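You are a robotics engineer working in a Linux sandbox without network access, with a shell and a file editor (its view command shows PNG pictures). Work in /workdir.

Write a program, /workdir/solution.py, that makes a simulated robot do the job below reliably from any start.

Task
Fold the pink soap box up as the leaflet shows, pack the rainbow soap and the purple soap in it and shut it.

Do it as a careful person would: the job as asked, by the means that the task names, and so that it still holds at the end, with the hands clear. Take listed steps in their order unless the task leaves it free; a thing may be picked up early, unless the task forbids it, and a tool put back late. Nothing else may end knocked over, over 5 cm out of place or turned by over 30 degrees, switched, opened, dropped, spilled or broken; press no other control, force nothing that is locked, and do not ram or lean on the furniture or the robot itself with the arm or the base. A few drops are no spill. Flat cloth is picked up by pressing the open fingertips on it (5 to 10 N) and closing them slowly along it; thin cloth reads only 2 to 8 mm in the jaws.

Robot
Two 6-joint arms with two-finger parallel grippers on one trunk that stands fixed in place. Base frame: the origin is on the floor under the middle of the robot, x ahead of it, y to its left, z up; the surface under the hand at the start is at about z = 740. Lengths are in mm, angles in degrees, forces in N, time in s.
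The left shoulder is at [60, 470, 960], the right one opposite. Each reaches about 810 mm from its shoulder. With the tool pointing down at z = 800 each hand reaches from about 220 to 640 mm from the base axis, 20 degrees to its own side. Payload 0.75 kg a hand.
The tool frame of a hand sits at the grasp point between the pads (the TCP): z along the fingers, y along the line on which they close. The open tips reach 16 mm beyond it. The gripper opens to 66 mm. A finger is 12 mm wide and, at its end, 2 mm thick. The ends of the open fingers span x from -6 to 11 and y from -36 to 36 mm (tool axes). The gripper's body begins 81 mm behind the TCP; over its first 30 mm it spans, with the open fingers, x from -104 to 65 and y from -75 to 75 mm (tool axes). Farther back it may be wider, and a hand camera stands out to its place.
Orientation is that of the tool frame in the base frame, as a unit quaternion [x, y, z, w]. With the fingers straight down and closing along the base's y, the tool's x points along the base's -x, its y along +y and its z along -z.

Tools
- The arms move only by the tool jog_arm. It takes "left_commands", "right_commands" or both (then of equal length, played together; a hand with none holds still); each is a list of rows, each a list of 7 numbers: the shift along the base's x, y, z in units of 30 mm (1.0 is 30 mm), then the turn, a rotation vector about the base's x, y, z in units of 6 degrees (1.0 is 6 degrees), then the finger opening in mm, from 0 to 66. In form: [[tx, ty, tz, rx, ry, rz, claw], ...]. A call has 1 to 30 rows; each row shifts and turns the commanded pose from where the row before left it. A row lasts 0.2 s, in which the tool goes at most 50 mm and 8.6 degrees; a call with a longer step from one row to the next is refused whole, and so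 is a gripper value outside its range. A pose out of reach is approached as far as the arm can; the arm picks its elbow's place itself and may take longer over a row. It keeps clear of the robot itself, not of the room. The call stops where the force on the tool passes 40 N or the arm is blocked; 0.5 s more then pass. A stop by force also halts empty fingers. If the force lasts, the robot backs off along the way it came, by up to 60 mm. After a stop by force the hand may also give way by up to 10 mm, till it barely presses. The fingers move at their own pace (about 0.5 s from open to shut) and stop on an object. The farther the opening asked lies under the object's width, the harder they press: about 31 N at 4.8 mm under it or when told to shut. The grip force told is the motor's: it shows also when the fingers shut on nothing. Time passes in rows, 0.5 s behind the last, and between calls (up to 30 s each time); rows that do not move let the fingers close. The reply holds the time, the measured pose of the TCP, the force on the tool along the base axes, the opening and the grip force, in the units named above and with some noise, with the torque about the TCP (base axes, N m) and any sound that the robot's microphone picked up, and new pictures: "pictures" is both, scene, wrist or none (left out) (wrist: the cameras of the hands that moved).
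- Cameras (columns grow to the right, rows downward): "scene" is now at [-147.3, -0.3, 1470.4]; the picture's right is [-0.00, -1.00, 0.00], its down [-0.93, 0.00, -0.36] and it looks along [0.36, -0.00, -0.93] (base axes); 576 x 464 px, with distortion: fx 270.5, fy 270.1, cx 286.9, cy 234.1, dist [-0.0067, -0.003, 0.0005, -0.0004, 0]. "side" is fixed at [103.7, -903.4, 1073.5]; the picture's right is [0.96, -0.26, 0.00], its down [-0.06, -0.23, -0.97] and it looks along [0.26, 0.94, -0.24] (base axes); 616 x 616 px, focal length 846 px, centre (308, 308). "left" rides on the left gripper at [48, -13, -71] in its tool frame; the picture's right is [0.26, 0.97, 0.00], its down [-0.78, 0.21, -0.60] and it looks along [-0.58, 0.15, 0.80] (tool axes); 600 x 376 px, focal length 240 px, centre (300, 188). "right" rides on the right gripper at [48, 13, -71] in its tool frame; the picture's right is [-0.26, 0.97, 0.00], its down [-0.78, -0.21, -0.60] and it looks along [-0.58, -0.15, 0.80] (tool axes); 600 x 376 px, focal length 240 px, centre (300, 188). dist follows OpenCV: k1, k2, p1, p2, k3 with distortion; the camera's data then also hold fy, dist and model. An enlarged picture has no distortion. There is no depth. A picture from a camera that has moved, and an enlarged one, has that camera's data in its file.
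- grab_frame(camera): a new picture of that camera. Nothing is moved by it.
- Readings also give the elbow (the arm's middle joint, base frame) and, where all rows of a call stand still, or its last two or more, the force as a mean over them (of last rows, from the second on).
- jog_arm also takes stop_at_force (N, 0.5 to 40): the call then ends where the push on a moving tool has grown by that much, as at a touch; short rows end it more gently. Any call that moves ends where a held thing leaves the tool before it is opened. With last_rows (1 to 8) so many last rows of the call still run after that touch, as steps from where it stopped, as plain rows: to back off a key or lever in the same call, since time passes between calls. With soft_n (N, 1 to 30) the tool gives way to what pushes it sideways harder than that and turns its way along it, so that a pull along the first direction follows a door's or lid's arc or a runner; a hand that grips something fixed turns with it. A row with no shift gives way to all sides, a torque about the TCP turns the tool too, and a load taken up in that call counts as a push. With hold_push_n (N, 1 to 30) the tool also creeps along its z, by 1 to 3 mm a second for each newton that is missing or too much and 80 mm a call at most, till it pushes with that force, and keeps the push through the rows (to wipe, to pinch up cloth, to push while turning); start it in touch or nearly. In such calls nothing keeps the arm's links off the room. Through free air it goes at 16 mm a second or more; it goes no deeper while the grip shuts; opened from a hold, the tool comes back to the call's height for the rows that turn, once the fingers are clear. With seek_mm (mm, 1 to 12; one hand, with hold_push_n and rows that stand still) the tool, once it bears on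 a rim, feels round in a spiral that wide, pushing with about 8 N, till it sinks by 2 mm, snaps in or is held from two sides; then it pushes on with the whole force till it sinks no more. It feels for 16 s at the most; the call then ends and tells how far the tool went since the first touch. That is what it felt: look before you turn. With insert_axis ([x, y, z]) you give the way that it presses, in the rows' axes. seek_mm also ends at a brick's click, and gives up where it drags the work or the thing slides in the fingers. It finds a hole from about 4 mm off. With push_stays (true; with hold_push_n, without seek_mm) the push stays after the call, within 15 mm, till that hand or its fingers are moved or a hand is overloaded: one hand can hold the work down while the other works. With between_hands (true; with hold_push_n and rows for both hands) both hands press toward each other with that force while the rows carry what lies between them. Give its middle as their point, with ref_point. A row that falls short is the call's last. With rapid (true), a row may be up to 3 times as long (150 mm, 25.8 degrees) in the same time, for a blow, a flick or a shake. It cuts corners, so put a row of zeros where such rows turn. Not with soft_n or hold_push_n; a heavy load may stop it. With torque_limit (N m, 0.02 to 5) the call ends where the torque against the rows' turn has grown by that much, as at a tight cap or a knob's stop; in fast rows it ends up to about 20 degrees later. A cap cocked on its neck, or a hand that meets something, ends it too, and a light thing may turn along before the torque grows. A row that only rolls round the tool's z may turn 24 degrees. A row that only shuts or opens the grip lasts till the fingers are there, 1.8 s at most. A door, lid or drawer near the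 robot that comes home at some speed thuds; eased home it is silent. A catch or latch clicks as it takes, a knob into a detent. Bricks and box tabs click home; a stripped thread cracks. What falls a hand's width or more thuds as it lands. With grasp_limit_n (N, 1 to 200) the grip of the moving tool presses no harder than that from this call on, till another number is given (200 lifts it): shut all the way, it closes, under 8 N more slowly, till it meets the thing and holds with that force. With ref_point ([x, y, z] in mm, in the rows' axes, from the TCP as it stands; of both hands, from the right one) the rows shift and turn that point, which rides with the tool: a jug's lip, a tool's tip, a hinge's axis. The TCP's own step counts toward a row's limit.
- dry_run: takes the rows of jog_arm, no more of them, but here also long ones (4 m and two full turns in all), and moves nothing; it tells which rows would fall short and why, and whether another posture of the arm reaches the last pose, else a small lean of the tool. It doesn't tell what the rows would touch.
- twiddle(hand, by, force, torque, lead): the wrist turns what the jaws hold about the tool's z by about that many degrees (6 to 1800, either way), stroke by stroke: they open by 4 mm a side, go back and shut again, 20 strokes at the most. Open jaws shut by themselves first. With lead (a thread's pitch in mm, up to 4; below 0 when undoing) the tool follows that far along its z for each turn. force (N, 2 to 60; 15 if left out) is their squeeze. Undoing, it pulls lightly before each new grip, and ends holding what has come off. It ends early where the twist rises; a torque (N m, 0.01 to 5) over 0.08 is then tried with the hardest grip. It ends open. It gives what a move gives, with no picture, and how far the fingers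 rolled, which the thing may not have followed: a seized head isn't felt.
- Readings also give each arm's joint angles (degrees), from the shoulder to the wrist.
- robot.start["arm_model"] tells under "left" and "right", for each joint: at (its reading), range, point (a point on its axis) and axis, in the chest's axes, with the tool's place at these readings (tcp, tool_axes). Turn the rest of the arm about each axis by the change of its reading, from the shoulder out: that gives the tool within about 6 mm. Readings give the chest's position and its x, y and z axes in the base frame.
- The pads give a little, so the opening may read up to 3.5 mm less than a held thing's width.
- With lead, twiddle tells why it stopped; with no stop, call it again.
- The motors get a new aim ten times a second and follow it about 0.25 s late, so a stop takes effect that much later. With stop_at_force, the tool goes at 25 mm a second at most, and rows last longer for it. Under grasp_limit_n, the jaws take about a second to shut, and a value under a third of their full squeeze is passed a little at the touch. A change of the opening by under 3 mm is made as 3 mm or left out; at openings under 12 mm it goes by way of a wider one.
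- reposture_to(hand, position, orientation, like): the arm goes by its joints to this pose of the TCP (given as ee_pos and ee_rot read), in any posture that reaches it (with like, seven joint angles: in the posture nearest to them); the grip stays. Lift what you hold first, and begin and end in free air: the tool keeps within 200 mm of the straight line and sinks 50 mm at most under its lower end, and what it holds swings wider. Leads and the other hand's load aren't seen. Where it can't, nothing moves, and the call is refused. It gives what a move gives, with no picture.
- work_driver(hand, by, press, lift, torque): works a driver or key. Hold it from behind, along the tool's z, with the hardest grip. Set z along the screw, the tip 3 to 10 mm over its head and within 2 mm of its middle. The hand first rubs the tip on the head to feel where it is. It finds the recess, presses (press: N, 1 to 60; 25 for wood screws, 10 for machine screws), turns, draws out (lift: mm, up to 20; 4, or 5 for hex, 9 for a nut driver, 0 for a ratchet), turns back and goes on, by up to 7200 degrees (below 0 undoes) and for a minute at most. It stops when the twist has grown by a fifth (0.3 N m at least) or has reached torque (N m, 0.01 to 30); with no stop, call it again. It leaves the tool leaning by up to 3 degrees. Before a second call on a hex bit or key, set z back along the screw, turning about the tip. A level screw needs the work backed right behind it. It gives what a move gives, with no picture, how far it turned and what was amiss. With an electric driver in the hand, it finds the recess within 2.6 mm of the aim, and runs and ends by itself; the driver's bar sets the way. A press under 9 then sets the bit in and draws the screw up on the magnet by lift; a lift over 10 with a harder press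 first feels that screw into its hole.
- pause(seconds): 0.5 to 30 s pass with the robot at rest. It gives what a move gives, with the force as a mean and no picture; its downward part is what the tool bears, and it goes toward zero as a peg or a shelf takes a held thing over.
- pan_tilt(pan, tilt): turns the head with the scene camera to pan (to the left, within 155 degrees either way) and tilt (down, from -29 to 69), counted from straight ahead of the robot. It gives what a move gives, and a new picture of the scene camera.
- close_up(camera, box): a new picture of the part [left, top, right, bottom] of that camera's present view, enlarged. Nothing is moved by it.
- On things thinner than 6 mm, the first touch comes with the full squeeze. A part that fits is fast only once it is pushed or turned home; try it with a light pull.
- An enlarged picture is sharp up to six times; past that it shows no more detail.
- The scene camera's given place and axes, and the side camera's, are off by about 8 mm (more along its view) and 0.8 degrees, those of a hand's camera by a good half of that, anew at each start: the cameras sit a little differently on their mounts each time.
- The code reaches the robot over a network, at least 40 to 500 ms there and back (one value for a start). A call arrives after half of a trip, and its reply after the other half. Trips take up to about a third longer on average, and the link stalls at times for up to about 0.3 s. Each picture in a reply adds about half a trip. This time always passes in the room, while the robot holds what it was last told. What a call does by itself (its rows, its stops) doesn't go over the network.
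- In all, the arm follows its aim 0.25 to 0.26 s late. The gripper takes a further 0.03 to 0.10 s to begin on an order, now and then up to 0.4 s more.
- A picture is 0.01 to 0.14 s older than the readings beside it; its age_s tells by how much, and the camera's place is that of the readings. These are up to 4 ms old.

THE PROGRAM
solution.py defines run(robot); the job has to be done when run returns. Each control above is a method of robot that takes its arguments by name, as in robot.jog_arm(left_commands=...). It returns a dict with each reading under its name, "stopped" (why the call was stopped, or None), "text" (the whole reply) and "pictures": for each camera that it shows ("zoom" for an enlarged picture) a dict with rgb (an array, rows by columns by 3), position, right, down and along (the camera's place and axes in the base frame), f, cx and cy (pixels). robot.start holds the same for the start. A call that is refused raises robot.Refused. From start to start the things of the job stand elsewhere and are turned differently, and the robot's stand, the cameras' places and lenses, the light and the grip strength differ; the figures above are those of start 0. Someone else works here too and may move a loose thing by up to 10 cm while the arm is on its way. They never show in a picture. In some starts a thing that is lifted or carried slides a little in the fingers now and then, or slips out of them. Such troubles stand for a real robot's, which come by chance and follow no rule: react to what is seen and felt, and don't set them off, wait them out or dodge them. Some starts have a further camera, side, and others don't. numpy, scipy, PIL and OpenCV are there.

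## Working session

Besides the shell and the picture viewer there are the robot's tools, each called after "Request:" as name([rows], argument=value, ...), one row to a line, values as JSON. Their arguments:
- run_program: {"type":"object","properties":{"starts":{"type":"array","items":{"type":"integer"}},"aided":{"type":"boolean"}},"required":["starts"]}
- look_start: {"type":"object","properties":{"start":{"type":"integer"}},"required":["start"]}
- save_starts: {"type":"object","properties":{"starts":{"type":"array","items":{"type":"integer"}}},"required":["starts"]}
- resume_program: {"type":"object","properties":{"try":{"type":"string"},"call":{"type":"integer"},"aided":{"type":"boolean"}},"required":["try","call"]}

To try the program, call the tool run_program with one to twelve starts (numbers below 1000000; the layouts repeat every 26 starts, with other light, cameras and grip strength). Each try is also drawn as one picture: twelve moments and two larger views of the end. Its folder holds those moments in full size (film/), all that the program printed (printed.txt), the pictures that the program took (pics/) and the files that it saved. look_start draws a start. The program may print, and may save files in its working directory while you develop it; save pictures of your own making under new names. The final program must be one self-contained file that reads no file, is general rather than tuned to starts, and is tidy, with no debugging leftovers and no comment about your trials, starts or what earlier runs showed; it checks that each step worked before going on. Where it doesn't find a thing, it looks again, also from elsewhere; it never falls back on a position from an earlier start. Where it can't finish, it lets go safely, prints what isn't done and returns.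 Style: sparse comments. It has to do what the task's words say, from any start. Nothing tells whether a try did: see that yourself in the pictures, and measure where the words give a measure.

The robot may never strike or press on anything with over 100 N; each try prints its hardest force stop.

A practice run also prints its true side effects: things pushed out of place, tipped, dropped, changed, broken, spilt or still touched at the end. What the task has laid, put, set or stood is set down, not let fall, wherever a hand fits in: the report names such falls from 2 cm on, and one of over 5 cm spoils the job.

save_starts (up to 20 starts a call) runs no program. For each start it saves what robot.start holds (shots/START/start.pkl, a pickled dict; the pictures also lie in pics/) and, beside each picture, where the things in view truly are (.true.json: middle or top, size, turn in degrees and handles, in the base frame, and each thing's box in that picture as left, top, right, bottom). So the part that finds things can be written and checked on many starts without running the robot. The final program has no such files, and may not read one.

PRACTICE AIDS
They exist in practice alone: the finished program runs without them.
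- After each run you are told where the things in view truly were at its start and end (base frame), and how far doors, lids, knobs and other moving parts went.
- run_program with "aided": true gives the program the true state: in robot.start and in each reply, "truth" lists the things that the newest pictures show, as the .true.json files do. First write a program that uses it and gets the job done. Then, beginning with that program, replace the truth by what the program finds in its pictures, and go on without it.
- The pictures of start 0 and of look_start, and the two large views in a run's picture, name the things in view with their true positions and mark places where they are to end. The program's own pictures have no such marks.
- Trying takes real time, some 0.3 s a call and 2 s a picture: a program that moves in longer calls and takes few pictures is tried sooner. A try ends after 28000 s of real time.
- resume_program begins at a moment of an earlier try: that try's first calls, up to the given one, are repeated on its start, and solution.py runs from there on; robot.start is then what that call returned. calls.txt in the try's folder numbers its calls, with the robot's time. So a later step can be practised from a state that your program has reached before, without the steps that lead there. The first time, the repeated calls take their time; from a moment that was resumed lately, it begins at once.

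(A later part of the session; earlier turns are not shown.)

```bash
cd /workdir && sed -n 408,445p src/f_job.py; cat src/g_run.py; cat dev/harness.py; cat dev/build.py dev/full.py dev/strict.py dev/shut2.py dev/front.py dev/ed.py dev/lib.py
```

```text
            LOG("rock", middle, lean, arm.pose.p[2] - TABLE, arm.width, clicks); TRUTH("", arm.name)  #DEV
            if clicks >= 2:
                break
        upright = Pose(crease.origin + crease.vector(-4, 9), crease.leaning(0))
        rig.send({arm: arm.rows([upright], 6, load=NO_FORCE) + arm.stay(3, claw=30) + arm.rows([upright.shifted(0, 0, 70)], 15)})
        if not clicks:
            raise Failed("the tabs didn't click")

    def flap_stage(self):
        lid = lambda box, roll: Crease(box, "back wall", roll, 40, length=156.6)
        flap = lambda box, roll: Crease(box, "lid flap", roll, 40)
        ways = {}
        for roll in ROLLS:
            crease = lid(ORIGIN, roll)
            ways[roll] = [(crease.pose(168, 70), 40, NO_FORCE), (crease.pose(165, 0), 40, crease.vector(-9, 3)),
                          (crease.pose(112, 96), 40, crease.vector(-8, -5)),
                          *[(*flap(ORIGIN, roll).straddle(step[:2], step[2:4]), crease.vector(*step[4:])) for step in LEVER[1::2]]]

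        def perform(arm, chosen):
            (roll, hold), = chosen
            self.set_to(arm, ways[roll][0][0], 40, hold, "lid flap")
            reach = 4.0
            for _ in range(4):
                if self.angles.setdefault("lid flap", 0) < 25:
                    self.pry(arm, lid(self.box, roll), 9, 125, 50)
                self.lever_flap(arm, flap(self.box, roll), reach)
                self.angles.update({"back wall": 6, "lid": 8})
                self.locate(arm, {"lid flap": 58})
                if self.angles["lid flap"] > 54:
                    return
                reach -= min(5, (60 - self.angles["lid flap"]) / 2)
            raise Failed("the lid flap doesn't stay up")

        return Stage("lid flap", [Part(ways, product((0, -22, 22), (15, 5, 25)))], {"lid flap": 60}, perform)

    def lever_flap(self, arm, crease, reach):
        """One finger presses the lid down while the other bends the flap up behind it."""
        rig, again = self.rig, self.angles["lid flap"] >= 25


def run(robot):
    job = Job(robot)
    try:
        job.work()
    except Failed as trouble:
        print(f"Not finished: {trouble}. Done so far: {', '.join(job.done) or 'nothing'}.")
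    for arm in job.rig.arms:
        with suppress(Failed, robot.Refused):
            job.rig.park(arm)


import pickle, base64, traceback, time
np.set_printoptions(precision=1, suppress=True, linewidth=200)
VERBOSE, STRICT, SEEN, CAMS, PX = True, False, {}, {}, None
class Proxy:
    def __init__(s, robot, n):
        s._r, s.n, s.start, s.Refused, s.truth, s.t, s.aided = robot, n, robot.start, robot.Refused, {}, 0, 'truth' in robot.start
        s.note(robot.start)
    def note(s, r):
        t = r.get('truth'); t = t['things'] if isinstance(t, dict) else t
        s.t = r.get('t', s.t)
        if t and r.get('pictures'): s.truth = {x['name'].replace('pink soap box ', ''): x for x in t}
    def __getattr__(s, name):
        def call(**k):
            s.n += 1
            r = getattr(s._r, name)(**k); s.note(r); s.last = r
            if name == 'jog_arm':
                L = [l[:200] for l in r['text'].split('\n') if not l.startswith(('left','right','t:','chest','head'))]
                if any(w in l for l in L for w in ('short', 'itself', 'reach', 'clear', 'heard')): LOG('TEXT', L[:3])
            return r
        return call
def fmt(a):
    if isinstance(a, (float, np.floating)): return f'{a:.2f}' if 0 < abs(a) < 1 else f'{a:.1f}' if abs(a) < 100 else f'{a:.0f}'
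    if isinstance(a, (list, tuple)): return '[' + ' '.join(map(fmt, a)) + ']'
    if isinstance(a, dict): return '{' + ' '.join(f'{k}:{fmt(v)}' for k, v in a.items()) + '}'
    return str(a)
def LOG(*a):
    with open('log.txt', 'a') as f: f.write(f'#{PX.n} ' + ' '.join(map(fmt, a)) + '\n')
def MORE(*a):
    with open('log.txt', 'rb+') as f: f.seek(-1, 2); f.write((' | ' + ' '.join(map(fmt, a)) + '\n').encode())
def short(n): return ''.join(w[0] for w in n.split()).upper() if n not in ('lid',) else 'LID'
def TRUTH(tag='', cam=None, box=None):
    if not PX.aided or (cam and not VERBOSE): return
    if cam: PX.grab_frame(camera=cam)
    T = PX.truth; b = T.get('pink soap box')
    new = {n: x['now'] for n, x in T.items() if abs(x.get('now', 0) - SEEN.get(n, 0)) > 0.9}
    SEEN.update(new); out = [{short(n): v for n, v in new.items()}] if new else []
    if b:
        now = vec(*b['centre'][:2], b['yaw'], b['tilt'])
        if box: out += ['err', vec(*(box.p[:2] - now[:2]), wrap(box.yaw - now[2]))]
        if np.abs(now - SEEN.get(0, 0)).max() > 1.5: out += ['at', now]; SEEN[0] = now
    (LOG if tag else MORE)(tag, *out)
def SOAPLOG(name, pose):
    t = PX.truth.get(name)
    if PX.aided and t and pose: MORE('err', pose.p - vec(*t['centre'][:2], t['centre'][2] + 12), (pose.yaw - t['yaw'] + 45) % 90 - 45)
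def KEEP(view, box, angles):
    im = np.ascontiguousarray(view.rgb[..., ::-1]); to = view.pose.inv()
    for name, face in faces(view, panel_frames(box, angles)).items():
        rim = (to * face)(PANELS[name].rim); rim = rim[rim[:, 2] > 15]
        if len(rim) > 2: cv2.polylines(im, [np.round(view.pixels(rim) * 16).astype(np.int32)], True, (0, 255, 0), 1, cv2.LINE_AA, 4)
    cv2.imwrite(f'o{PX.n:04d}.jpg', im)
    pickle.dump((enc(view.pose), enc(box), angles, JOB.rig.grey, enc(JOB.box), JOB.angles, {a.name: (a.pose.p, a.pose.R, a.width) for a in JOB.rig.arms}), open(f'o{PX.n:04d}.pkl', 'wb'))
class Quit(Exception): pass
def GIVE_UP():
    if STRICT: raise Quit
def ZOOM(cam, P, half):
    c = CAMS[cam]; v = View(c); u = v.project(np.array(P, float)); r = v.f * half / v.pose.inv()(P)[2]
    H, W = c['rgb'].shape[:2]; a = H / W; u = np.clip(u, [r, r * a], [W - r, H - r * a])
    return PX.close_up(camera=cam, box=[float(u[0] - r), float(u[1] - r * a), float(u[0] + r), float(u[1] + r * a)])
def enc(o):
    if isinstance(o, Pose): return ('Pose', o.p, o.R)
    if isinstance(o, Room): return ('Room', {k: v.astype(np.float16) for k, v in o.__dict__.items()})
    if isinstance(o, dict): return {k: enc(v) for k, v in o.items()}
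    if isinstance(o, list): return [enc(v) for v in o]
    if type(o) is tuple: return ('Tuple', [enc(v) for v in o])
    return o
def dec(o):
    if isinstance(o, tuple) and o[0] == 'Pose': return Pose(o[1], o[2])
    if isinstance(o, tuple) and o[0] == 'Tuple': return tuple(dec(v) for v in o[1])
    if isinstance(o, tuple) and o[0] == 'Room':
        r = Room.__new__(Room); r.__dict__.update({k: v.astype(float) for k, v in o[1].items()}); return r
    if isinstance(o, dict): return {k: dec(v) for k, v in o.items()}
    if isinstance(o, list): return [dec(v) for v in o]
    return o
def CHECK(name, job):
    import zlib
    rig = job.rig
    cams = {k: {**v, 'rgb': v['rgb'].shape} for k, v in CAMS.items()}
    state = (PX.n, [enc(a.__dict__) for a in rig.arms], enc({k: v for k, v in job.__dict__.items() if k not in ('rig', 'robot', 'planner')}), cams, enc(rig.room), rig.grey, {**SEEN, 't': PX.t})
    open(f'ck_{name}.pkl', 'wb').write(zlib.compress(pickle.dumps(state)))
    LOG('==', name, 't', PX.t, 'real', round(time.time() - T0))
def run(robot):
    global PX, JOB, T0
    import zlib
    T0 = time.time()
    if RESUME:
        far = lambda ck: sum(np.abs(np.radians(robot.start[a['name'] + '_joint angles'])[Arm.JOINTS] - a['q']).sum() for a in ck[1])
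        n, arms, state, cams, room, grey, seen = min((pickle.loads(zlib.decompress(base64.b64decode(r))) for r in RESUME), key=lambda ck: far(ck) + abs(ck[-1].get('t', robot.start['t']) - robot.start['t']))
        PX = Proxy(robot, n); rig = Rig.__new__(Rig); rig.robot, rig.room, rig.grey = PX, dec(room), grey; SEEN.update(seen)
        rig.left, rig.right = rig.arms = [Arm.__new__(Arm), Arm.__new__(Arm)]
        for a, d in zip(rig.arms, arms): a.__dict__.update(dec(d))
        CAMS.update({k: {**v, 'rgb': np.zeros(v['rgb'], np.uint8)} for k, v in cams.items()})
        job = Job.__new__(Job); job.robot, job.rig, job.planner = PX, rig, Planner(rig); job.states, job.in_hand = [{}], None; job.__dict__.update(dec(state))
    else:
        PX = Proxy(robot, 0); job = Job(PX); CAMS.update({k: v for k, v in robot.start['pictures'].items() if k in ('side', 'scene')})
    JOB = job
    try:
        experiment(job)
    except Quit:
        print('QUIT', job.done)
    except Exception:
        LOG(traceback.format_exc()[-900:]); print('EXC', job.done)
    LOG('end t', PX.t, 'real', round(time.time() - T0))
def ang(n, cam='left'):
    if cam: PX.grab_frame(camera=cam)
    return PX.truth.get(n, {}).get('now', -99)
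import sys,glob,base64,pickle,os,zlib
src=''.join(open(f).read() for f in sorted(glob.glob('/workdir/src/*.py')))
cks=[open(f,'rb').read() for f in sys.argv[2:]]
open('/workdir/solution.py','w').write(src+open('/workdir/dev/harness.py').read()+open(sys.argv[1]).read()+f'\nRESUME={[base64.b64encode(ck) for ck in cks]!r}\n')
compile(open('/workdir/solution.py').read(),'s','exec')
for f,ck in zip(sys.argv[2:],cks): print(f,'resume call',pickle.loads(zlib.decompress(ck))[0])
def experiment(job):
    try:
        job.work()
    finally:
        for arm in job.rig.arms: job.rig.park(arm)
        TRUTH("final", "left")
STRICT=True
def experiment(job):
    job.work()
def experiment(job):
    job.angles.update({"back wall":5,"lid":10})
    stage=job.packing_stage()
    job.states=stage.states
    job.survey()
    try:
        job.persist(lambda: stage.perform(job.rig.right,[None,(90,None)]))
    finally:
        TRUTH("final","left")
STRICT=True
def experiment(job):
    for group in (lambda: map(job.side_stage, ("left","right")), lambda: [job.front_stage()]):
        if not job.done:
            job.persist(job.prepare); job.done.append("measuring"); CHECK("ready", job)
        while stages := [stage for stage in group() if stage.name not in job.done]:
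            job.done.append(job.persist(lambda: job.advance(stages)).name)
            CHECK(job.done[-1].replace(" ", "_"), job)
A,B,C,D,E,F=['/workdir/src/'+n+'.py' for n in ('a_core','b_card','c_vision','d_calib','e_plan','f_job')]
def sub(path, old, new, count=1):
    s=open(path).read()
    assert old in s, (path, old[:80])
    open(path,'w').write(s.replace(old,new,count))
def between(path, a, b, new):
    s=open(path).read()
    i=s.index(a);j=s.index(b,i+1) if b else len(s)
    open(path,'w').write(s[:i]+new+s[j:])
import glob,pickle,json,time,sys
exec(''.join(open(f).read() for f in sorted(glob.glob('/workdir/src/*.py'))))
np.set_printoptions(precision=1,suppress=True,linewidth=200)
def fmt(a):
    if isinstance(a,(float,np.floating)):return f'{a:.2f}' if abs(a)<1 else f'{a:.1f}'
    if isinstance(a,(list,tuple)):return '['+' '.join(map(fmt,a))+']'
    if isinstance(a,dict):return '{'+' '.join(f'{k}:{fmt(v)}' for k,v in a.items())+'}'
    return str(a)
QUIET=False
def LOG(*a):
    if not QUIET:print(' '.join(map(fmt,a)))
def TRUTH(*a):pass
def load(f):
    d=json.load(open(f[:-4]+'.json'));d['rgb']=cv2.imread(f)[...,::-1].copy();return d
def truth(s):
    T={}
    for f in glob.glob(f'/workdir/shots/{s}/pics/*.true.json'):
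        d=json.load(open(f))
        for x in (d['things'] if isinstance(d,dict) else d): T[x['name']]=x
    return T
class FakeRobot:
    def __init__(s,n=9):s.start=pickle.load(open(f'/workdir/shots/{n}/start.pkl','rb'))
def balanced(pic):
    return View(pic,View(pic).grey_at([(x, y, TABLE) for x in range(260, 560, 10) for y in range(-300, 560, 10)]))
def restore(f):
    import zlib
    h=open('/workdir/dev/harness.py').read();exec(h[h.index('def enc'):h.index('def CHECK')],globals())
    n,arms,state,cams,room,grey,seen=pickle.loads(zlib.decompress(open(f,'rb').read()))
    job=Job(FakeRobot());job.rig.room,job.rig.grey=dec(room),grey;job.__dict__.update(dec(state))
    for a,d in zip(job.rig.arms,arms):a.__dict__.update(dec(d))
    return job
_P={}
def kept(run,n):
    h=open('/workdir/dev/harness.py').read();exec(h[h.index('def enc'):h.index('def CHECK')],globals())
    pose,box,angles,grey,*more=pickle.load(open(f'/workdir/runs/{run}/o{n:04d}.pkl','rb'))
    if run not in _P:_P[run]={f:cv2.resize(cv2.imread(f),(60,38),interpolation=3).astype(float) for f in glob.glob(f'/workdir/runs/{run}/pics/*t.png')}
    o=cv2.resize(cv2.imread(f'/workdir/runs/{run}/o{n:04d}.jpg'),(60,38),interpolation=3)
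    f=min(_P[run],key=lambda f:np.abs(_P[run][f]-o).mean())
    v=View(load(f),grey[f[:-4].split('_')[-1]]);v.pose=dec(pose);v.more=[dec(m) for m in more[:2]];nm=f[:-4].split('_')[-1]
    if len(more)>2: p,R,w=more[2][nm];hand=Pose(p,R)
    else:
        s=-1 if nm=='left' else 1;R=np.array([[0.26*-s,.97,0],[-.78,.21*-s,-.6],[-.58,.15*-s,.8]]).T
        hand,w=v.pose*Pose([48,13*s,-71],Rotation.from_matrix(R).as_matrix()).inv()*Pose(TIP),32
    v.hide_fingers(hand,w)
    return v,dec(box),angles
```

```bash
cd /workdir && cat src/e_plan.py src/d_calib.py
```

```text
HOLD_FORCE = -26 * UP
HOLDS = [aim(*angles) for angles in product(range(0, 360, 30), (12, 22, 29, 36), (180, 90, -90, 0))]
DRAG_FORCE = -10 * UP
DRAG_SPOTS = (-104, -62), (104, -62), (-92, 140), (92, 140)


def excess(value, good, worst):
    return np.maximum((value - good) / (worst - good), 0) ** 2


def holding(spot, R):
    return Pose(vec(*spot, CARD + 5 * abs(R[2, 0])), R)


class Part:
    """A piece of work. Each way of doing it is a list of (pose, opening, force) in the box's frame."""

    def __init__(self, ways, spots=(), by_helper=False):
        self.ways, self.spots, self.by_helper = ways, list(spots), by_helper


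class Stage:
    """Parts that are done with the box in one place, the helper holding it down at one of their spots."""

    def __init__(self, name, parts, result, perform, states=({},), workers=("left", "right")):
        self.name, self.parts, self.result, self.perform, self.workers = name, parts, result, perform, workers
        self.states = states  # what a failure may leave
        self.crowding = None


class Drag:
    """Closed hands press on the flat blank and draw it along. It takes two to turn it."""

    def __init__(self, arms, spots, lean):
        self.arms, self.spots, self.turns = arms, spots, len(arms) > 1
        self.axes = [aim(-80, 8, -90) if arm.name == "left" else aim(62, lean, 90) for arm in arms]
        self.label = spots, lean  #DEV

    def poses(self, box, height=0):
        return [Pose(box((*spot, CARD + height)), R) for spot, R in zip(self.spots, self.axes)]


class Grip:
    """One hand has a side wall by its faces."""

    def __init__(self, arm, name, angle, flip, lean):
        panel = PANELS[name]
        pose = Pose(panel.crease + (panel.length - 15) * panel.out, np.c_[flip * panel.axis, flip * UP, -panel.out])
        self.arm, self.turns = arm, True
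        self.pose = panel_frames(ORIGIN, {name: angle})[name] * pose * Pose((0, 0, 0), turn((0, 1, 0), lean))
        self.label = arm.name, name, flip, lean  #DEV


class Planner:
    """Finds where on the table a stage is easy for both arms, and how to slide the box there.

    Boxes are rows of x, y, yaw. Each term of a cost is 1 at its limit.
    """

    AXES = np.arange(260, 501, 20), np.arange(-100, 381, 20), np.arange(-180, 180, 10)
    REGRIP, PER_MM = 0.12, 0.0003

    def __init__(self, rig):
        self.rig = rig
        self.grid = None

    @staticmethod
    def world(boxes, points):
        return np.c_[boxes[:, :2], np.full(len(boxes), TABLE)][:, None] + points @ yawed(-boxes[:, 2])

    def effort(self, arm, p, R, opening, force, limit):
        q, moment = arm.postures(p, R)
        out = p - arm.points[1]
        radius = np.hypot(out[:, 0], out[:, 1])
        moment += (radius * force[..., 2] - out[:, 2] * (force * out)[:, :2].sum(1) / radius) / 1000
        pushes = np.abs(force[..., :2]).max(initial=0) > 5
        terms = np.array([excess(q[:, 1], 52, 67), excess(q[:, 2], 60, 24), excess(np.abs(q[:, 3]), 100, 150),
                          excess(q[:, 4], 40, 15), excess(q[:, 4], 108, 120), excess(np.abs(q[:, 5]), 135, 163),
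                          excess(moment, 9.5, 13), excess(radius, *((390, 310) if pushes else (330, 230))),
                          excess(self.rig.room.overhang(p), -20, 0) * (p[:, 2] < TABLE + 10)])
        cost = np.where(terms.max(0) <= limit, terms.sum(0), np.inf)
        alive = np.isfinite(cost)
        hand = p[alive, None] + hand_points(opening, 999) @ R[alive].swapaxes(1, 2)
        # The robot keeps its commanded pose off the platform, and that lies about 1 mm a newton beyond the real one.
        commanded = hand + np.broadcast_to(force, p.shape)[alive, None] - (6, 0, 10)
        gap = np.minimum(self.rig.room.clearance(hand), self.rig.room.to_platform(commanded)).min(1)
        cost[alive] += np.where(excess(gap, 25, 7) <= limit, excess(gap, 25, 7), np.inf)
        return cost, q[:, 5]

    def hardest(self, arm, boxes, keys, limit):
        """The cost of the worst pose of a way, whose roll must not pass the wrist's stop."""
        cost, roll = np.zeros(len(boxes)), np.full(len(boxes), np.nan)
        for pose, opening, force in keys:
            alive = np.isfinite(cost)
            R = yawed(boxes[alive, 2])
            own, now = self.effort(arm, self.world(boxes[alive], pose.p[None])[:, 0], R @ pose.R, round(opening), R @ force, limit)
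            cost[alive] = np.where(np.abs(now - roll[alive]) > 150, np.inf, np.maximum(cost[alive], own))
            roll[alive] = now
        return cost

    def room_for(self, boxes, angles, limit):
        gap = self.rig.room.clearance(self.world(boxes, card_points(angles)[::3])).min(1)
        overhang = self.rig.room.overhang(self.world(boxes, PANELS["floor"].rim[::4])).max(1)
        terms = np.array([excess(gap, 35, 8), excess(overhang, -10, 40)])
        return np.where(terms.max(0) <= limit, terms.sum(0), np.inf) / 2

    @staticmethod
    def crowding(part, states):
        """How near the holding hand comes to the working one and to raised card, by way, hold and spot."""
        if not part.spots:
            return np.zeros((len(part.ways), len(HOLDS), 1))
        card = np.concatenate([card_points(angles) for angles in states])
        hands = np.array([[holding(spot, R)(hand_points(0, 16)) for spot in part.spots] for R in HOLDS])
        gap = lambda points, most: cKDTree(points).query(hands, distance_upper_bound=most)[0].min(-1).clip(0, most)
        swept = [np.concatenate([pose(hand_points(round(opening))) for pose, opening, _ in keys]) for keys in part.ways.values()]
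        cost = np.array([excess(gap(points, 25), 25, 11) for points in swept]) + excess(gap(card[card[:, 2] > 8], 14), 14, 4)
        return np.where(cost <= 1, cost / 2 + np.linalg.norm(np.subtract(part.spots, part.spots[0]), axis=1) / 600, np.inf)

    def assess(self, stage, boxes, angles, limit=1.0):
        """The stage's cost for each box; for the first box also the worker, and the way and the hold of each part."""
        states = angles, {**angles, **stage.result}
        if stage.crowding is None:
            stage.crowding = [self.crowding(part, states) for part in stage.parts]
        base = np.max([self.room_for(boxes, state, limit) for state in states], 0)
        best, choice = np.full(len(boxes), np.inf), None
        held = any(part.spots for part in stage.parts)
        holds = [h for h in range(len(HOLDS)) if all(np.isfinite(c[:, h]).any() for c in stage.crowding)] if held else [0]
        wrist = lambda pose: pose((0, 0, -215))
        for worker in (arm for arm in self.rig.arms if arm.name in stage.workers):
            helper, cells, tables = self.rig.other(worker), np.flatnonzero(np.isfinite(base)), []
            for part in stage.parts:
                tables.append(np.array([self.hardest(helper if part.by_helper else worker, boxes[cells], keys, limit)
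                                        for keys in part.ways.values()]))
                alive = np.isfinite(tables[-1]).any(0)
                cells, tables = cells[alive], [table[:, alive] for table in tables]
            outward = worker.sign * yawed(boxes[cells, 2])[:, 1]

            @lru_cache
            def holding_down(spot, h):
                return self.hardest(helper, boxes[cells], [(holding(spot, HOLDS[h]), 0, HOLD_FORCE)], limit)

            for h in holds if len(cells) else []:
                total, ways = base[cells], []
                for part, table, crowding in zip(stage.parts, tables, stage.crowding):
                    table, chosen = table + crowding[:, h].min(1, keepdims=True), []
                    for k, (way, keys) in enumerate(part.ways.items()):
                        spot = part.spots[crowding[k, h].argmin()] if part.spots else None
                        hold = spot and holding(spot, HOLDS[h])
                        if hold and np.isfinite(table[k]).any():
                            apart = (np.array([wrist(key[0]) - wrist(hold) for key in keys]) @ outward.T).min(0)
                            table[k] += excess(apart, 130, 60) + 0.6 * holding_down(spot, h) / len(stage.parts) ** 0.5
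                        chosen.append((way, hold))
                    total = total + table.min(0) / len(stage.parts) ** 0.5
                    ways.append(chosen[table[:, 0].argmin()])
                if cells[0] == 0 and total[0] < best[0]:
                    choice = worker, ways
                best[cells] = np.minimum(best[cells], total)
        return best, choice

    def handles(self, angles):
        walls = [name for name in ("left side", "right side") if angles.get(name, 0) > 60]
        if walls:
            return [Grip(arm, name, angles[name], flip, lean)
                    for arm, name, flip, lean in product(self.rig.arms, walls, (1, -1), (-25, 0, 25))]
        return ([Drag(self.rig.arms, spots, lean) for spots in permutations(DRAG_SPOTS, 2) for lean in (20, 32)]
                + [Drag([arm], [spot], 20) for arm in self.rig.arms for spot in ((0, 0), (0, 130))])

    def handling(self, handle, boxes, limit):
        if isinstance(handle, Grip):
            return self.hardest(handle.arm, boxes, [(handle.pose, 26, NO_FORCE), (handle.pose.shifted(0, 0, 45), 26, NO_FORCE)], limit)
        tips = self.world(boxes, np.array([(*spot, CARD) for spot in handle.spots]))
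        cost = excess(tips[:, 0, 1] - tips[:, -1, 1], 130, 70) * handle.turns
        cost[cost > limit] = np.inf
        for k, (arm, R) in enumerate(zip(handle.arms, handle.axes)):
            alive = np.isfinite(cost)
            cost[alive] += self.effort(arm, tips[alive, k], np.tile(R, (alive.sum(), 1, 1)), 0, DRAG_FORCE, limit)[0]
        return cost

    @staticmethod
    def apart(a, b):
        d = a - b
        return np.sqrt(d[..., 0] ** 2 + d[..., 1] ** 2 + (2 * wrap(d[..., 2])) ** 2)

    def ways_from(self, here, angles):
        """Shortest paths through a layer of the grid for each handle; the last layer is the box let go."""
        handles, count = self.handles(angles), len(self.grid)
        room = self.room_for(self.grid, angles, 1.0)
        free, ids = np.flatnonzero(np.isfinite(room)), np.arange(count).reshape(*map(len, self.AXES))
        steps = np.concatenate([np.c_[ids.ravel(), np.roll(ids, shift, (0, 1, 2)).ravel()]
                                for shift in product((-1, 0, 1), repeat=3) if any(shift)])
        lengths = self.apart(self.grid[steps[:, 0]], self.grid[steps[:, 1]])
        steps, lengths = steps[lengths < 40], lengths[lengths < 40]
        first, straight = self.apart(self.grid, here), self.grid[steps[:, 0], 2] == self.grid[steps[:, 1], 2]
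        ahead = np.abs(wrap(self.grid[:, 2] - here[2])) <= 5
        let_go, source, edges = len(handles) * count, (len(handles) + 1) * count, []
        for k, handle in enumerate(handles):
            cost = np.full(count, np.inf)
            cost[free] = room[free] + self.handling(handle, self.grid[free], 1.0)
            cells = np.flatnonzero(np.isfinite(cost))
            weight = self.PER_MM * lengths * (1 + 2 * cost[steps].sum(1))
            usable = np.isfinite(weight) & (straight | handle.turns)
            near, far = cells[(first[cells] < 45) & (ahead[cells] | handle.turns)], cells[first[cells] > 16]
            grip = self.REGRIP + self.handling(handle, here[None], 1.3)[0] / 4 + 3 * self.PER_MM * first[near]
            edges += [np.c_[steps[usable] + k * count, weight[usable]],
                      np.c_[cells + let_go, cells + k * count, self.REGRIP + cost[cells] / 4],
                      np.c_[far + k * count, far + let_go, 1e-6 + cost[far] / 8],
                      np.c_[np.full(len(near), source), near + k * count, grip][np.isfinite(grip)]]
        start, end, weight = np.concatenate(edges).T
        graph = sparse.csr_matrix((weight, (start.astype(int), end.astype(int))), (source + 1,) * 2)
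        distance, previous = dijkstra(graph, indices=source, return_predecessors=True)

        def first_leg(cell):
            nodes = [let_go + cell]
            while previous[nodes[-1]] != source:
                nodes.append(previous[nodes[-1]])
            nodes = np.array(nodes[::-1])
            path = np.r_[[here], self.grid[nodes[:np.argmax(nodes >= let_go)] % count]]
            path[:, 2] = here[2] + np.r_[0, np.cumsum(wrap(np.diff(path[:, 2])))]
            for _ in range(2):
                path[1:-1] = (path[:-2] + 2 * path[1:-1] + path[2:]) / 4
            return handles[nodes[0] // count], [flat_pose(*row) for row in path]

        return distance[let_go:source], first_leg

    def plan(self, stages, box, angles, patience):
        """The stage to do next, with either how to do it here or the next slide of the box."""
        here = vec(*box.p[:2], box.yaw)
        cost, choice, stage = min(((cost[0], choice, stage) for stage in stages
                                   for cost, choice in [self.assess(stage, here[None], angles, 1.3)]), key=lambda x: x[0])
        if cost > patience + self.REGRIP:
            self.grid = np.array(list(product(*self.AXES))) + (0, 0, (here[2] + 5) % 10 - 5)
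            distance, first_leg = self.ways_from(here, angles)
            totals, there = min(((self.assess(other, self.grid, angles)[0] + distance, other) for other in stages), key=lambda x: x[0].min())
            cell = totals.argmin()
            LOG("plan", there.name, "here", cost, "there", self.grid[cell], totals[cell] - distance[cell], distance[cell])  #DEV
            if totals[cell] + patience < cost:
                return there, None, first_leg(cell)
        if choice is None:
            raise Failed(f"there is no place within reach for the {stage.name}")
        LOG("do", stage.name, here, cost, choice[0].name, [(w, h and (*h.p[:2], heading_of(h.R[:, 2]), np.degrees(np.arccos(-h.R[2, 2])), round(h.R[2, 0], 1))) for w, h in choice[1]])  #DEV
        return stage, choice, None


def viewpoint(arm, point, R):
    """A pose from which the hand's camera sees the point clear of the fingers, or None."""
    p = point - R @ (vec(45, 0, -87) + 230 * unit((-0.35, 0, 1)))
    p = np.clip(p, (270, -np.inf, TABLE + 90), (450, np.inf, np.inf)) + np.outer(np.arange(0, 250, 10), (0, arm.sign, 0))
    q = arm.postures(p, np.tile(R, (len(p), 1, 1)))[0]
    usable = (q[:, 2] > 28) & (q[:, 2] < 150) & (q[:, 4] > 18) & (q[:, 4] < 120) & (np.abs(q[:, 5]) < 160)
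    return Pose(p[usable.argmax()], R) if usable.any() else None


def calibrate(rig, blank):
    """Fits joint zeros and camera mounts of both arms to pictures of the blank. Gives the blank's pose."""
    shots, fingers = [], []
    table = [(x, y, TABLE) for x in range(260, 540, 10) for y in range(-100, 450, 10)]
    for arm in rig.arms:
        s, views, arm.cal = arm.sign, [], Arm.CAL_MEAN.copy()
        for heading, lean, roll in ((50, 5, 0), (90, 35, 0), (90, 40, 80), (100, 20, 30), (10, 30, 0),
                                    (10, 35, -70), (50, 40, -80), (60, 10, 50)):
            pose = viewpoint(arm, blank((0, 20, 0)), aim(-s * heading, lean, -s * roll))
            if pose is None:
                continue
            rig.travel(arm, pose, claw=66)
            if rig.grey.get(arm.name) is None:
                rig.grey[arm.name] = rig.grab(arm).grey_at(table)
            view = rig.grab(arm)
            views.append(view)
            found, _, count, information = fit_box(view, blank, {}, vec(20, 20, 10, 4, 4, 5),
                                                   reaches=(45, 30, 20, 12, 8, 5, 3, 3))
            LOG("shot", arm.name, count, found.p - blank.p, view.grey_at(table))  #DEV
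            if count > 70:
                spread = np.linalg.inv(information + 1e-4 * np.eye(6)) * 0.4 ** 2
                spread += np.diag(np.r_[[0.7] * 3, np.radians([0.15] * 3)] ** 2)
                shots.append((arm, arm.q, arm.side, arm.mount(view), view.pose.inv() * found,
                              np.linalg.cholesky(np.linalg.inv(spread)).T))
        if sum(shot[0] is arm for shot in shots) < 3:
            raise Failed(f"the {arm.name} camera doesn't see the blank well")
        ground = np.percentile([view.light for view in views], 80, axis=0)
        fingers.append((view, arm.mount(view), finger_corners(view, ground, arm.mount(view))))
        rig.park(arm)
    corners = TIP + [[x, y, 0] for y in (-33, 33) for x in (5, -5)]

    def unpack(x):
        cals = [Arm.CAL_MEAN + Arm.CAL_SD * part for part in np.split(x[3:], 2)]
        return flat_pose(blank.p[0] + x[0], blank.p[1] + x[1], blank.yaw + x[2] / 3), dict(zip(rig.arms, cals))

    def errors(x):
        pose, cals = unpack(x)
        parts = [weight @ pose.to(arm.camera(mount, q, side, cals[arm]) * seen)
                 for arm, q, side, mount, seen, weight in shots]
        for cal, (view, mount, seen) in zip(cals.values(), fingers):
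            camera = mount.step(np.r_[cal[14:17], np.radians(cal[17:])])
            parts.append((view.pixels(camera.inv()(corners)) - seen).ravel() / 0.5)
        return np.concatenate(parts + [x[3:]])

    fit = least_squares(errors, np.zeros(3 + 2 * len(Arm.CAL_SD)), loss="soft_l1", f_scale=2.5)
    pose, cals = unpack(fit.x)
    for arm in rig.arms:
        arm.cal = cals[arm]
    LOG("calib", len(shots), fit.cost, pose.p, pose.yaw, [a.cal for a in rig.arms], fit.fun[6 * len(shots):][:16])  #DEV
    return pose
```

```bash
cd /workdir && for s in 7 25 16 12 18; do echo "--- $s"; awk '/== packed/{f=1} f' runs/085_start$s/log.txt | grep -v "find_box\|soap \|states\|survey" | head -22 | cut -c1-210; done
```

```text
--- 7
#498 == packed t 1204 real 1514
#501 locate right [[78 0.99] [73 0.99]] [ 0.1 -0.9] {}  |  err [-4.8 -1.2 -0.1]
#504 locate left [[102 1.00] [102 1.00]] [3.  3.9] {}  |  err [-1.7  2.7 -0.3]
#508 lid [88 28 34 40] [-1.5 -0.4 -0.6] |  {LID:24.6 BW:90.7}
#513 lid [88 65 38 45] [-2.7  2.4 -5.2] |  {LID:64.0 LBE:90.2 RBE:90.2}
#518 tuck0 [  0.1 -36.9  49.3] [ -4.5 -10.1  -0.4] [-2.   0.3 -4.8] [-3.1  6.1  6.9] |  {LF:121} at [384.  34.  -4.   0.]
#519 tuck [  0.1 -36.9  49.3] [ -4.5 -10.1  -0.4] [-2.   0.3 -4.8] [-3.1  6.1  6.9] | 
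#521 lid [88 79 38 45] [-0.2  2.8  3.7] |  {LF:116 LID:69.2} at [386.  33.  -3.   0.]
#522 sink 3.7 [  1. -40.  44.] [ -2.2 -12.4  -4.2] [-0.2  2.8  3.7] [-9.  14.2 17.6] | 
#524 off [  0.5 -66.2  53.2] [ 0.1  2.7 -4.5] [-3.8  4.1  6. ] |  {LID:82.8 LF:92.7 BW:87.7 LBE:89.2 RBE:89.2}
#527 lid [89 91 38 45] [-3.6 -0.  -3.9] |  {LID:95.3 LF:84.6 BW:88.8} at [386.  36.  -3.   0.]
#528 pressed -3.9 [-3.8  1.8 11.6] | 
#537 == soaps_and_lid t 1298 real 1642
#538 final
#538 end t 1298 real 1646
--- 25
#490 == packed t 1139 real 1421
#493 locate right [[82 0.99] [84 0.99]] [0.1 1.5] {}  |  err [-1.3 -0.1  0.4]
#496 locate left [[90 1.00] [92 1.00]] [0.3 1.3] {}  |  err [-1.   1.1 -0.5]
#500 lid [88 28 34 40] [-0.9 -2.6  1.1] |  {LID:34.9 BW:84.1}
#505 lid [88 65 38 45] [-1.   2.1 -3.9] |  {LID:62.8 BW:90.8 LBE:90.2 RBE:90.2}
#510 tuck0 [  0.4 -39.   48.3] [ -3.7 -11.   -2.4] [-0.9 -0.7 -4.3] [-3.3  6.6  7.6] |  {LF:116} at [385.  37.  -4.   0.]
#511 tuck [  0.4 -39.   48.3] [ -3.7 -11.   -2.4] [-0.9 -0.7 -4.3] [-3.3  6.6  7.6] | 
#513 lid [88 79 38 45] [0.6 1.4 4.6] |  {LID:67.8}
#514 sink 4.6 [  0.6 -41.5  43.3] [ -1.8 -12.5  -5.2] [0.6 1.4 4.6] [-9.  14.2 18.2] |  at [387.  36.  -3.   0.]
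#516 lid [88 65 38 45] [-1.3  2.1 -2.9] |  {LF:101 LID:73.2 BW:82.3 LBE:88.6 RBE:88.6} at [384.  42.  -4.   0.]
#518 off [  0.4 -66.5  52.5] [-0.1  2.6  0.8] [ 4.  -2.8 -1.8] |  {LID:68.0 LF:66.1 BW:83.5}
#522 tuck0 [ -1.8 -32.7  49.9] [ -4.7 -10.5  -1.5] [-0.1  3.2  1.8] [0.3 0.4 1.3] |  {LF:108 LID:66.4}
#523 tuck [ -1.8 -32.7  49.9] [ -4.7 -10.5  -1.5] [-0.1  3.2  1.8] [0.3 0.4 1.3] | 
#525 lid [88 79 38 45] [1.1 0.7 4.3] |  {LF:113 LID:74.4 BW:87.4} at [387.  41.  -3.   0.]
#527 sink -1.2 [ -1.3 -36.6  41.5] [-1.3 -9.4 -3.8] [ 1.2  2.2 -1.2] [-4.5  7.5 14.9] |  {LF:108 LID:83.7 BW:83.7}
#529 off [ -1.1 -65.9  52.6] [ -1.2   2.3 -10. ] [-0.6  0.5  5.6] |  {LID:91.2 LF:86.7 BW:85.4} at [387.  43.  -3.   0.]
#532 lid [89 91 38 45] [-1.1 -0.2 -4. ] |  {LID:94.9 LF:84.5 BW:88.3 LLW:100 LBE:92.8 RBE:92.8}
#533 pressed -4.0 [-2.8  2.3 12. ] |  {LID:96.1 LF:83.1 LS:89.8}
#542 == soaps_and_lid t 1247 real 1569
#543 final
#543 end t 1247 real 1574
--- 16
#571 == packed t 1099 real 1439
#574 locate right [[77 0.99] [79 0.99]] [-0.7 -1.8] {}  |  err [-9.2  1.9  0. ]
#577 locate left [[101 1.00] [99 1.00]] [ 1.5 -1. ] {}  |  err [-7.8  0.9 -0.2]
#581 lid [88 28 34 40] [ 0.  -2.9  1.2] |  {LID:26.5 BW:90.7}
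#586 lid [88 65 38 45] [-1.1  0.7 -3.2] |  {LID:63.9 LBE:90.2 RBE:90.2}
#591 tuck0 [ -1.8 -39.1  49. ] [ -3.  -12.3  -0.3] [-0.8 -1.1 -3. ] [-3.3  6.3  7.1] |  {LF:114} at [332.  94.  -3.   0.]
#592 tuck [ -1.8 -39.1  49. ] [ -3.  -12.3  -0.3] [-0.8 -1.1 -3. ] [-3.3  6.3  7.1] | 
#594 lid [88 79 38 45] [1.2 0.7 2.5] |  {LF:113 LID:71.9} at [334.  94.  -3.   0.]
#595 sink 2.5 [ -1.3 -41.8  42. ] [ -1.1 -14.   -4.4] [1.2 0.7 2.5] [-9.5 12.9 17.9] | 
#597 off [ -1.8 -67.8  52.5] [ 1.1  1.  -3.9] [-2.3  4.5  5.8] |  {LID:82.7 LF:92.8 BW:87.8 LBE:89.2 RBE:89.2}
#600 lid [89 91 38 45] [ 0.4  1.  -3.7] |  {LID:94.7 LF:85.1 BW:89.5} at [333.  96.  -2.   0.]
#601 pressed -3.7 [-3.5  1.4 12.7] | 
#610 == soaps_and_lid t 1176 real 1547
#611 final
#611 end t 1176 real 1552
--- 12
#490 == packed t 1054 real 1290
#493 locate right [[77 1.00] [82 0.99]] [-0.1 -0.3] {}  |  err [ 5.7 -3.9 -0.1]
#496 locate left [[87 1.00] [90 1.00]] [-2.7  2.3] {}  |  err [ 3.1 -1.6 -0.2]
#500 lid [88 28 34 40] [-2.4 -3.   1. ] |  {LID:28.1 BW:90.7}
#505 lid [88 65 38 45] [-2.2  1.2 -4. ] |  {LID:64.3 LBE:90.2 RBE:90.2} at [379.  40.  -4.   0.]
#510 tuck0 [ -1.2 -34.2  54.2] [-3.  -9.5  0.9] [-2.3 -1.4 -4.7] [-2.5  4.9  3.5] |  {LF:85.0 LID:79.1 BW:82.3 LBE:88.6 RBE:88.6} at [379.  47.  -5.   0.]
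#511 tuck [ -1.2 -34.2  54.2] [-3.  -9.5  0.9] [-2.3 -1.4 -4.7] [-2.5  4.9  3.5] | 
#513 lid [88 79 38 45] [-0.   1.   4.9] |  {LF:83.9 LID:80.3 WT:85.5 IW:93.3 BW:83.4} at [382.  46.  -5.   0.]
#514 sink 4.9 [  0.5 -35.7  53.5] [ -1.5 -11.    3.2] [-0.   1.   4.9] [-11.6  15.7  19.3] | 
#516 lid [88 65 38 45] [-2.7  0.8 -4.3] |  {LF:82.9} at [381.  48.  -5.   0.]
#518 off [ -0.2 -66.7  50.9] [-3.   1.2 -3. ] [ 4.2 -3.8 -3.1] |  {LID:76.9 LF:61.2} at [381.  50.  -5.   0.]
#522 tuck0 [ -2.3 -29.8  54.4] [-5.5 -8.9  1.2] [-1.9  2.4 -1.9] [ 3.5 -2.  -2.3] |  {LF:83.6 BW:81.8} at [382.  52.  -5.   0.]
#523 tuck [ -2.3 -29.8  54.4] [-5.5 -8.9  1.2] [-1.9  2.4 -1.9] [ 3.5 -2.  -2.3] | 
#525 lid [88 79 38 45] [1.  1.5 6.7] |  {LF:80.6 LID:79.2 WT:88.2 IW:90.7 BW:83.9} at [385.  50.  -4.   0.]
#526 sink 6.7 [  1.  -32.1  53.4] [ -3.  -12.9   3.6] [1.  1.5 6.7] [-12.2  18.7  21.4] | 
#528 lid [88 65 38 45] [-3.   0.7 -4.3] |  {LF:73.4 LID:80.2 BW:82.7} at [383.  55.  -5.   0.]
#530 off [ -1.5 -65.5  52.4] [-2.9  1.1 -2.8] [ 4.7 -3.4 -2.8] |  {LID:78.5 LF:61.2}
#534 tuck0 [ -2.7 -26.1  54.2] [-4.3 -8.9  1.4] [-2.9  1.9 -1.5] [ 2.6 -1.4 -3.2] |  {LF:77.8} at [383.  57.  -5.   0.]
#535 tuck [ -2.7 -26.1  54.2] [-4.3 -8.9  1.4] [-2.9  1.9 -1.5] [ 2.6 -1.4 -3.2] | 
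#537 lid [88 79 38 45] [0.3 1.6 7.2] |  {LF:70.8 LID:81.1} at [386.  55.  -4.   0.]
#538 sink 7.2 [ -0.1 -27.6  53.8] [ -2.9 -13.3   6. ] [0.3 1.6 7.2] [-12.9  20.7  21.9] | 
#540 lid [88 65 38 45] [-2.6 -0.2 -3.4] |  {LF:67.2} at [384.  59.  -5.   0.]
--- 18
#498 == packed t 1003 real 1337
#501 locate right [[75 0.91] [77 0.90]] [-0.2 -0.1] {}  |  err [ 4.  -2.3 -0.9]
#504 locate left [[93 0.95] [91 0.94]] [-0.2  1.8] {}  |  err [ 3.9 -0.5 -0.9]
#508 lid [88 28 34 40] [-1.4 -4.1 -0.6] |  {LID:32.4 BW:88.6}
#513 lid [88 65 38 45] [-2.2 -0.2 -4.5] |  {LID:65.4 BW:90.7 LBE:90.2 RBE:90.2} at [342.  82.  -4.   0.]
#518 tuck0 [ -1.4 -34.3  54.1] [ -4.2 -10.4   2.6] [-1.9 -1.7 -5.9] [-1.   2.4  2.6] |  {LF:84.2 LID:79.6 BW:82.5 LBE:88.6 RBE:88.7} at [343.  88.  -4.   0.]
#519 tuck [ -1.4 -34.3  54.1] [ -4.2 -10.4   2.6] [-1.9 -1.7 -5.9] [-1.   2.4  2.6] | 
#521 lid [88 79 38 45] [0.3 0.3 4.6] |  {WT:87.4 IW:91.5 BW:84.2} at [345.  87.  -3.   0.]
#522 sink 4.6 [  0.4 -35.8  53.8] [ -1.2 -12.2   2.5] [0.3 0.3 4.6] [-11.2  16.1  22.1] | 
#524 lid [88 65 38 45] [-3.2 -0.3 -4.6] |  {LF:82.8 LID:80.5 IW:90.6 BW:82.8} at [344.  89.  -3.   0.]
#526 off [ -0.9 -67.1  51.8] [-3.4  0.  -3.1] [ 3.8 -3.1 -2.4] |  {LID:75.9 LF:61.2} at [344.  91.  -4.   0.]
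#528 LAG right [-2.8 -4.6 -5.1]
#530 tuck0 [ -2.3 -29.9  54.6] [-2.6 -9.   1.1] [-2.8  1.  -1.9] [ 2.7 -0.5 -3.1] |  {LF:85.9 BW:81.4} at [345.  93.  -4.   0.]
#531 tuck [ -2.3 -29.9  54.6] [-2.6 -9.   1.1] [-2.8  1.  -1.9] [ 2.7 -0.5 -3.1] | 
#533 lid [88 79 38 45] [0.8 1.3 6.4] |  {LF:80.6 LID:80.1 WT:89.9 IW:89.0 BW:83.2 LS:88.5} at [348.  91.  -4.   0.]
#534 sink 6.4 [  1.2 -31.9  53.4] [ -2.4 -14.7   4.8] [0.8 1.3 6.4] [-13.   20.4  26.2] | 
#536 lid [88 65 38 45] [-2.   0.7 -4.4] |  {LF:74.0} at [347.  95.  -5.   0.]
#538 off [ -0.8 -66.   52.1] [-1.9  0.9 -3.3] [ 4.5 -2.5 -2.8] |  {LID:77.1 LF:61.2}
#542 tuck0 [ -2.1 -26.8  54.9] [ -3.2 -11.    0.4] [-1.7  1.9 -2.6] [ 2.9 -1.5 -2.9] |  {LF:81.9 BW:81.7}
#543 tuck [ -2.1 -26.8  54.9] [ -3.2 -11.    0.4] [-1.7  1.9 -2.6] [ 2.9 -1.5 -2.9] |  at [347.  97.  -4.   0.]
#545 lid [88 79 38 45] [1.2 1.7 6.8] |  {LF:74.3 LID:80.6 WT:91.1 IW:87.8 BW:83.1} at [349.  95.  -4.   0.]
#546 sink 6.8 [  1.  -28.8  54.2] [ -3.2 -14.5   6.9] [1.2 1.7 6.8] [-13.7  22.2  27.2] | 
```

```bash
cd /workdir && for s in 5 13 0; do echo "--- $s"; awk '/== packed/{f=1} f' runs/085_start$s/log.txt | grep -v "find_box\|soap \|states\|survey" | head -24 | cut -c1-210; done
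```

```text
--- 5
#481 == packed t 920 real 1247
#484 locate right [[80 0.99] [76 0.99]] [-0.2 -0.4] {}  |  err [0.1 5.5 1.4]
#487 locate left [[87 1.00] [88 1.00]] [ 2.9 -1.6] {}  |  err [3.  2.9 0.8] at [361.  60.  -5.   0.]
#491 lid [88 28 34 40] [3.7 7.5 8. ] |  {LID:84.7 RS:92.3 BW:35.4 RLW:106 RBE:102 LS:92.3} at [363.  58.  -5.   0.]
#496 lid [88 65 38 45] [-3.8 -0.9 -6. ] |  {LID:57.2 BW:21.5 RBE:86.4 RLW:97.6} at [351. -42.  -6.   0.]
#501 tuck0 [ -4.5 -30.5  56.2] [-4.5 -6.3  2. ] [-2.4 -1.7 -5.9] [-3.3  3.9  1.6] |  at [351. -44.  -6.   0.]
#502 tuck [ -4.5 -30.5  56.2] [-4.5 -6.3  2. ] [-2.4 -1.7 -5.9] [-3.3  3.9  1.6] | 
#504 lid [88 79 38 45] [-4.4  1.5 -8.9] |  {LID:55.0}
#505 sink -8.9 [ -4.5 -30.1  56.3] [-3.7 -6.   1.4] [-4.4  1.5 -8.9] [-4.2  5.3  3.4] | 
#507 off [  0.7 -65.4  53.2] [-4.1  1.1 -9.9] [-4.2  3.6  1. ] | 
#510 lid [89 91 38 45] [ -7.1   3.7 -15. ] |  {LID:47.0 BW:17.6}
#511 pressed -15.0 [-2.9  3.4  3. ] | 
#520 TROUBLE the lid doesn't stay shut | 
#525 plan soaps and lid here 1.1 there [380.  -20.    3.8] 0.22 0.17
#525 slide [right right side -1 25] [[349 -52.0 -6.2] [380 -20.0 3.8]] 3
#527 locate right [[127 0.99] [133 0.99]] [ 1.9 -0.2] {}  |  {RBE:85.3 BW:15.0 LID:43.6} err [1.2 3.8 0.1]
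#528 carry 2.1
#531 locate right [[107 1.00] [110 1.00]] [-0.2 -2.8] {}  |  {RS:89.2} err [-0.2  5.2  0.8] at [380. -28.   4.   0.]
#531 plan soaps and lid here 0.22 there [380.    0.    4.8] 0.22 0.13
#531 do soaps and lid [379.8 -22.8   4.8] 0.22 right [[[14 180 90] None] [90 None] [0 None]]
#531 == packed t 1029 real 1383
#534 locate right [[82 1.00] [82 1.00]] [ 1.3 -1.1] {}  |  err [1.1 4.1 0.8]
#537 locate left [[136 1.00] [135 1.00]] [1.2 0.6] {}  |  err [2.3 4.7 0.7]
#541 lid [88 28 34 40] [7.9 6.2 9. ] |  {LID:83.4 RS:92.3 BW:34.5 RLW:104 LLW:102} at [385. -33.   2.   0.]
--- 13
#514 == packed t 1012 real 1294
#517 locate right [[70 0.99] [73 0.99]] [-1.4  0.1] {}  |  err [-0.1  4.9  1.2]
#520 locate left [[104 1.00] [103 1.00]] [ 3.  -0.5] {}  |  err [2.9 4.4 0.4]
#524 lid [88 28 34 40] [ 1.6 -2.1 -0.8] |  {LID:38.5 BW:83.4 LBE:88.8}
#529 lid [88 65 38 45] [ 1.2  1.1 -3.6] |  {LID:64.9 BW:90.8 LBE:90.1 RBE:90.1}
#534 tuck0 [ -0.1 -34.9  52.5] [ -4.  -10.7   1.6] [ 1.2 -1.4 -5.6] [-2.1  3.5  3.3] |  {LF:82.8 LID:80.4 BW:82.7 RBE:88.8 LBE:88.8} at [341.  65.  -1.   0.]
#535 tuck [ -0.1 -34.9  52.5] [ -4.  -10.7   1.6] [ 1.2 -1.4 -5.6] [-2.1  3.5  3.3] | 
#537 lid [88 79 38 45] [ 2.5 -0.   6.2] |  {LF:88.5 LID:77.2 WT:92.8 IW:86.7 BW:86.6}
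#538 sink 6.2 [ -0.2 -35.8  51.8] [ -4.1 -14.9   4. ] [ 2.5 -0.   6.2] [-12.2  19.3  25.7] | 
#540 lid [88 65 38 45] [-0.3  0.4 -5.7] |  {LF:76.2 LID:79.9 BW:82.5} at [341.  69.  -1.   0.]
#542 off [ -0.4 -66.3  51.5] [-0.3  0.6 -4.3] [ 3.6 -4.  -2.5] |  {LID:78.3 LF:59.9}
#546 tuck0 [ -2.2 -29.8  53.1] [-5.  -9.6  1.6] [ 0.2  1.5 -3.4] [ 1.3 -2.2 -2.4] |  {LF:73.5 LID:79.3} at [342.  73.  -1.   0.]
#547 tuck [ -2.2 -29.8  53.1] [-5.  -9.6  1.6] [ 0.2  1.5 -3.4] [ 1.3 -2.2 -2.4] | 
#549 lid [88 79 38 45] [-0.  -0.7 -4.1] |  {LID:85.7 LF:35.1 BW:88.6}
#550 sink -4.1 [ -3.4 -28.   53.3] [-5.1 -6.2  1.9] [-0.  -0.7 -4.1] [-3.3  3.9  7.4] | 
#552 off [ -1.2 -66.5  50.4] [ 0.  -1.2 -4.1] [-3.2  3.8  7.6] |  {BW:89.6}
#555 lid [89 91 38 45] [ 1.6 -1.9  6. ] |  {LF:22.1 BW:90.9 LBE:90.8}
#556 pressed 6.0 [-8.6 16.  27.7] | 
#560 TROUBLE the lid doesn't go down |  {LF:20.4 LID:63.5 BW:68.3 LBE:87.4}
#567 plan soaps and lid here 0.50 there [340.  60.   1.] 0.23 0.14
#567 slide [left right side 1 25] [[362 92.9 -9.0] [340 60.0 1.0]] 3
#569 locate left [[29 0.27] [22 0.43]] [0. 0.] {}  |  {RBE:87.8 LID:66.7 BW:65.5 LBE:87.7} err [-0.8 11.9  3. ] at [363.  81. -12.   0.]
#571 locate left [[87 0.48] [90 0.50]] [0. 0.] {}  |  {LID:53.7 RBE:86.1 BW:55.6 LBE:86.1} err [-0.8 13.9  3. ] at [363.  79. -12.   0.]
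#572 TROUBLE the box isn't where it was expected |  {LF:98.8 RBE:89.4 LID:88.8 BW:23.5 LBE:89.0} at [363.  82. -12.   0.]
--- 0
#624 == packed t 1115 real 1484
#627 locate right [[93 1.00] [92 1.00]] [0.  0.6] {}  |  err [-3.6 10.3  0.9]
#630 locate left [[87 0.99] [87 1.00]] [-1.4 -7.6] {}  |  err [-5.   1.7  0.4]
#634 lid [88 28 34 40] [ 2.1 -1.   5.4] |  {LID:88.1 RLW:125 BW:39.3 LLW:126 RS:92.2 RBE:102 LS:92.2}
#639 lid [88 65 38 45] [-1.6  1.5 -2.9] |  {LID:111 LLW:165 BW:47.1 RLW:164 LBE:110 RBE:111}
#644 tuck0 [ -4.8 -29.7  55.6] [-6.1 -6.4  1.5] [-1.7 -0.8 -3.6] [-2.3  4.4  4.5] | 
#645 tuck [ -4.8 -29.7  55.6] [-6.1 -6.4  1.5] [-1.7 -0.8 -3.6] [-2.3  4.4  4.5] | 
#647 lid [88 79 38 45] [-0.6 -1.   4.1] |  {LID:115 LLW:171 RLW:171} at [408.  17.  -2.   0.]
#651 sink 2.8 [ -5.  -28.6  56. ] [-3.6 -3.8  2. ] [-0.1 -2.7  2.8] [-1.4  2.7 20. ] |  {BW:49.4 LLW:170 RLW:170 LBE:116 RBE:116}
#653 off [ -0.4 -65.7  53.1] [-0.1 -3.1  2.7] [ 0.5 -0.2 18.2] |  {LID:114 LBE:118 RBE:118}
#656 lid [89 91 38 45] [ 0.5 -2.1 14.3] |  {FW:90.7 BW:52.2 LLW:168 RLW:168 LBE:124 RBE:124}
#657 pressed 14.3 [-11.8  18.9  28.2] | 
#661 TROUBLE the lid doesn't go down |  {LID:71.1 FW:89.1 LLW:102 RLW:102 BW:31.7 LBE:86.9 RBE:86.9} at [407. -22.  -3.   0.]
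#668 plan soaps and lid here 0.35 there [380.   40.   -4.1] 0.20 0.15
#668 slide [left left side 1 0] [[400 -20.5 -4.1] [380 40.0 -4.1]] 5
#669 LAG left [ 2.9 -1.1  9.4]
#670 locate left [[0 0.10] [34 0.27]] [0. 0.] {}  |  {LF:68.2 LLW:121 LID:103 LBE:122 BW:24.6 RLW:122 RBE:122} err [36.5 20.5 -6.1] at [364. -41.   2.   0.]
#672 locate left [[0 0.10] [8 0.13]] [0. 0.] {}  |  {LF:63.5 LLW:102 LID:67.9 LBE:86.8 BW:30.4 RLW:102 RBE:86.8} err [36.5 20.5 -6.1]
#673 TROUBLE the box isn't where it was expected | 
#679 plan soaps and lid here 0.28 there [380.  -20.    2.3] 0.22 0.15
#679 do soaps and lid [357.7 -38.1   2.3] 0.28 right [[[14 180 90] None] [90 None] [0 None]]
#681 locate right [[102 0.92] [104 0.92]] [3.4 3.6] {}  |  err [-2.9  6.5  0.8]
#681 grip 0.03 right 14.0 6.8
#688 locate right [[71 0.98] [79 0.97]] [-0.1  0.9] {}  |  err [-3.   7.4  1. ]
```

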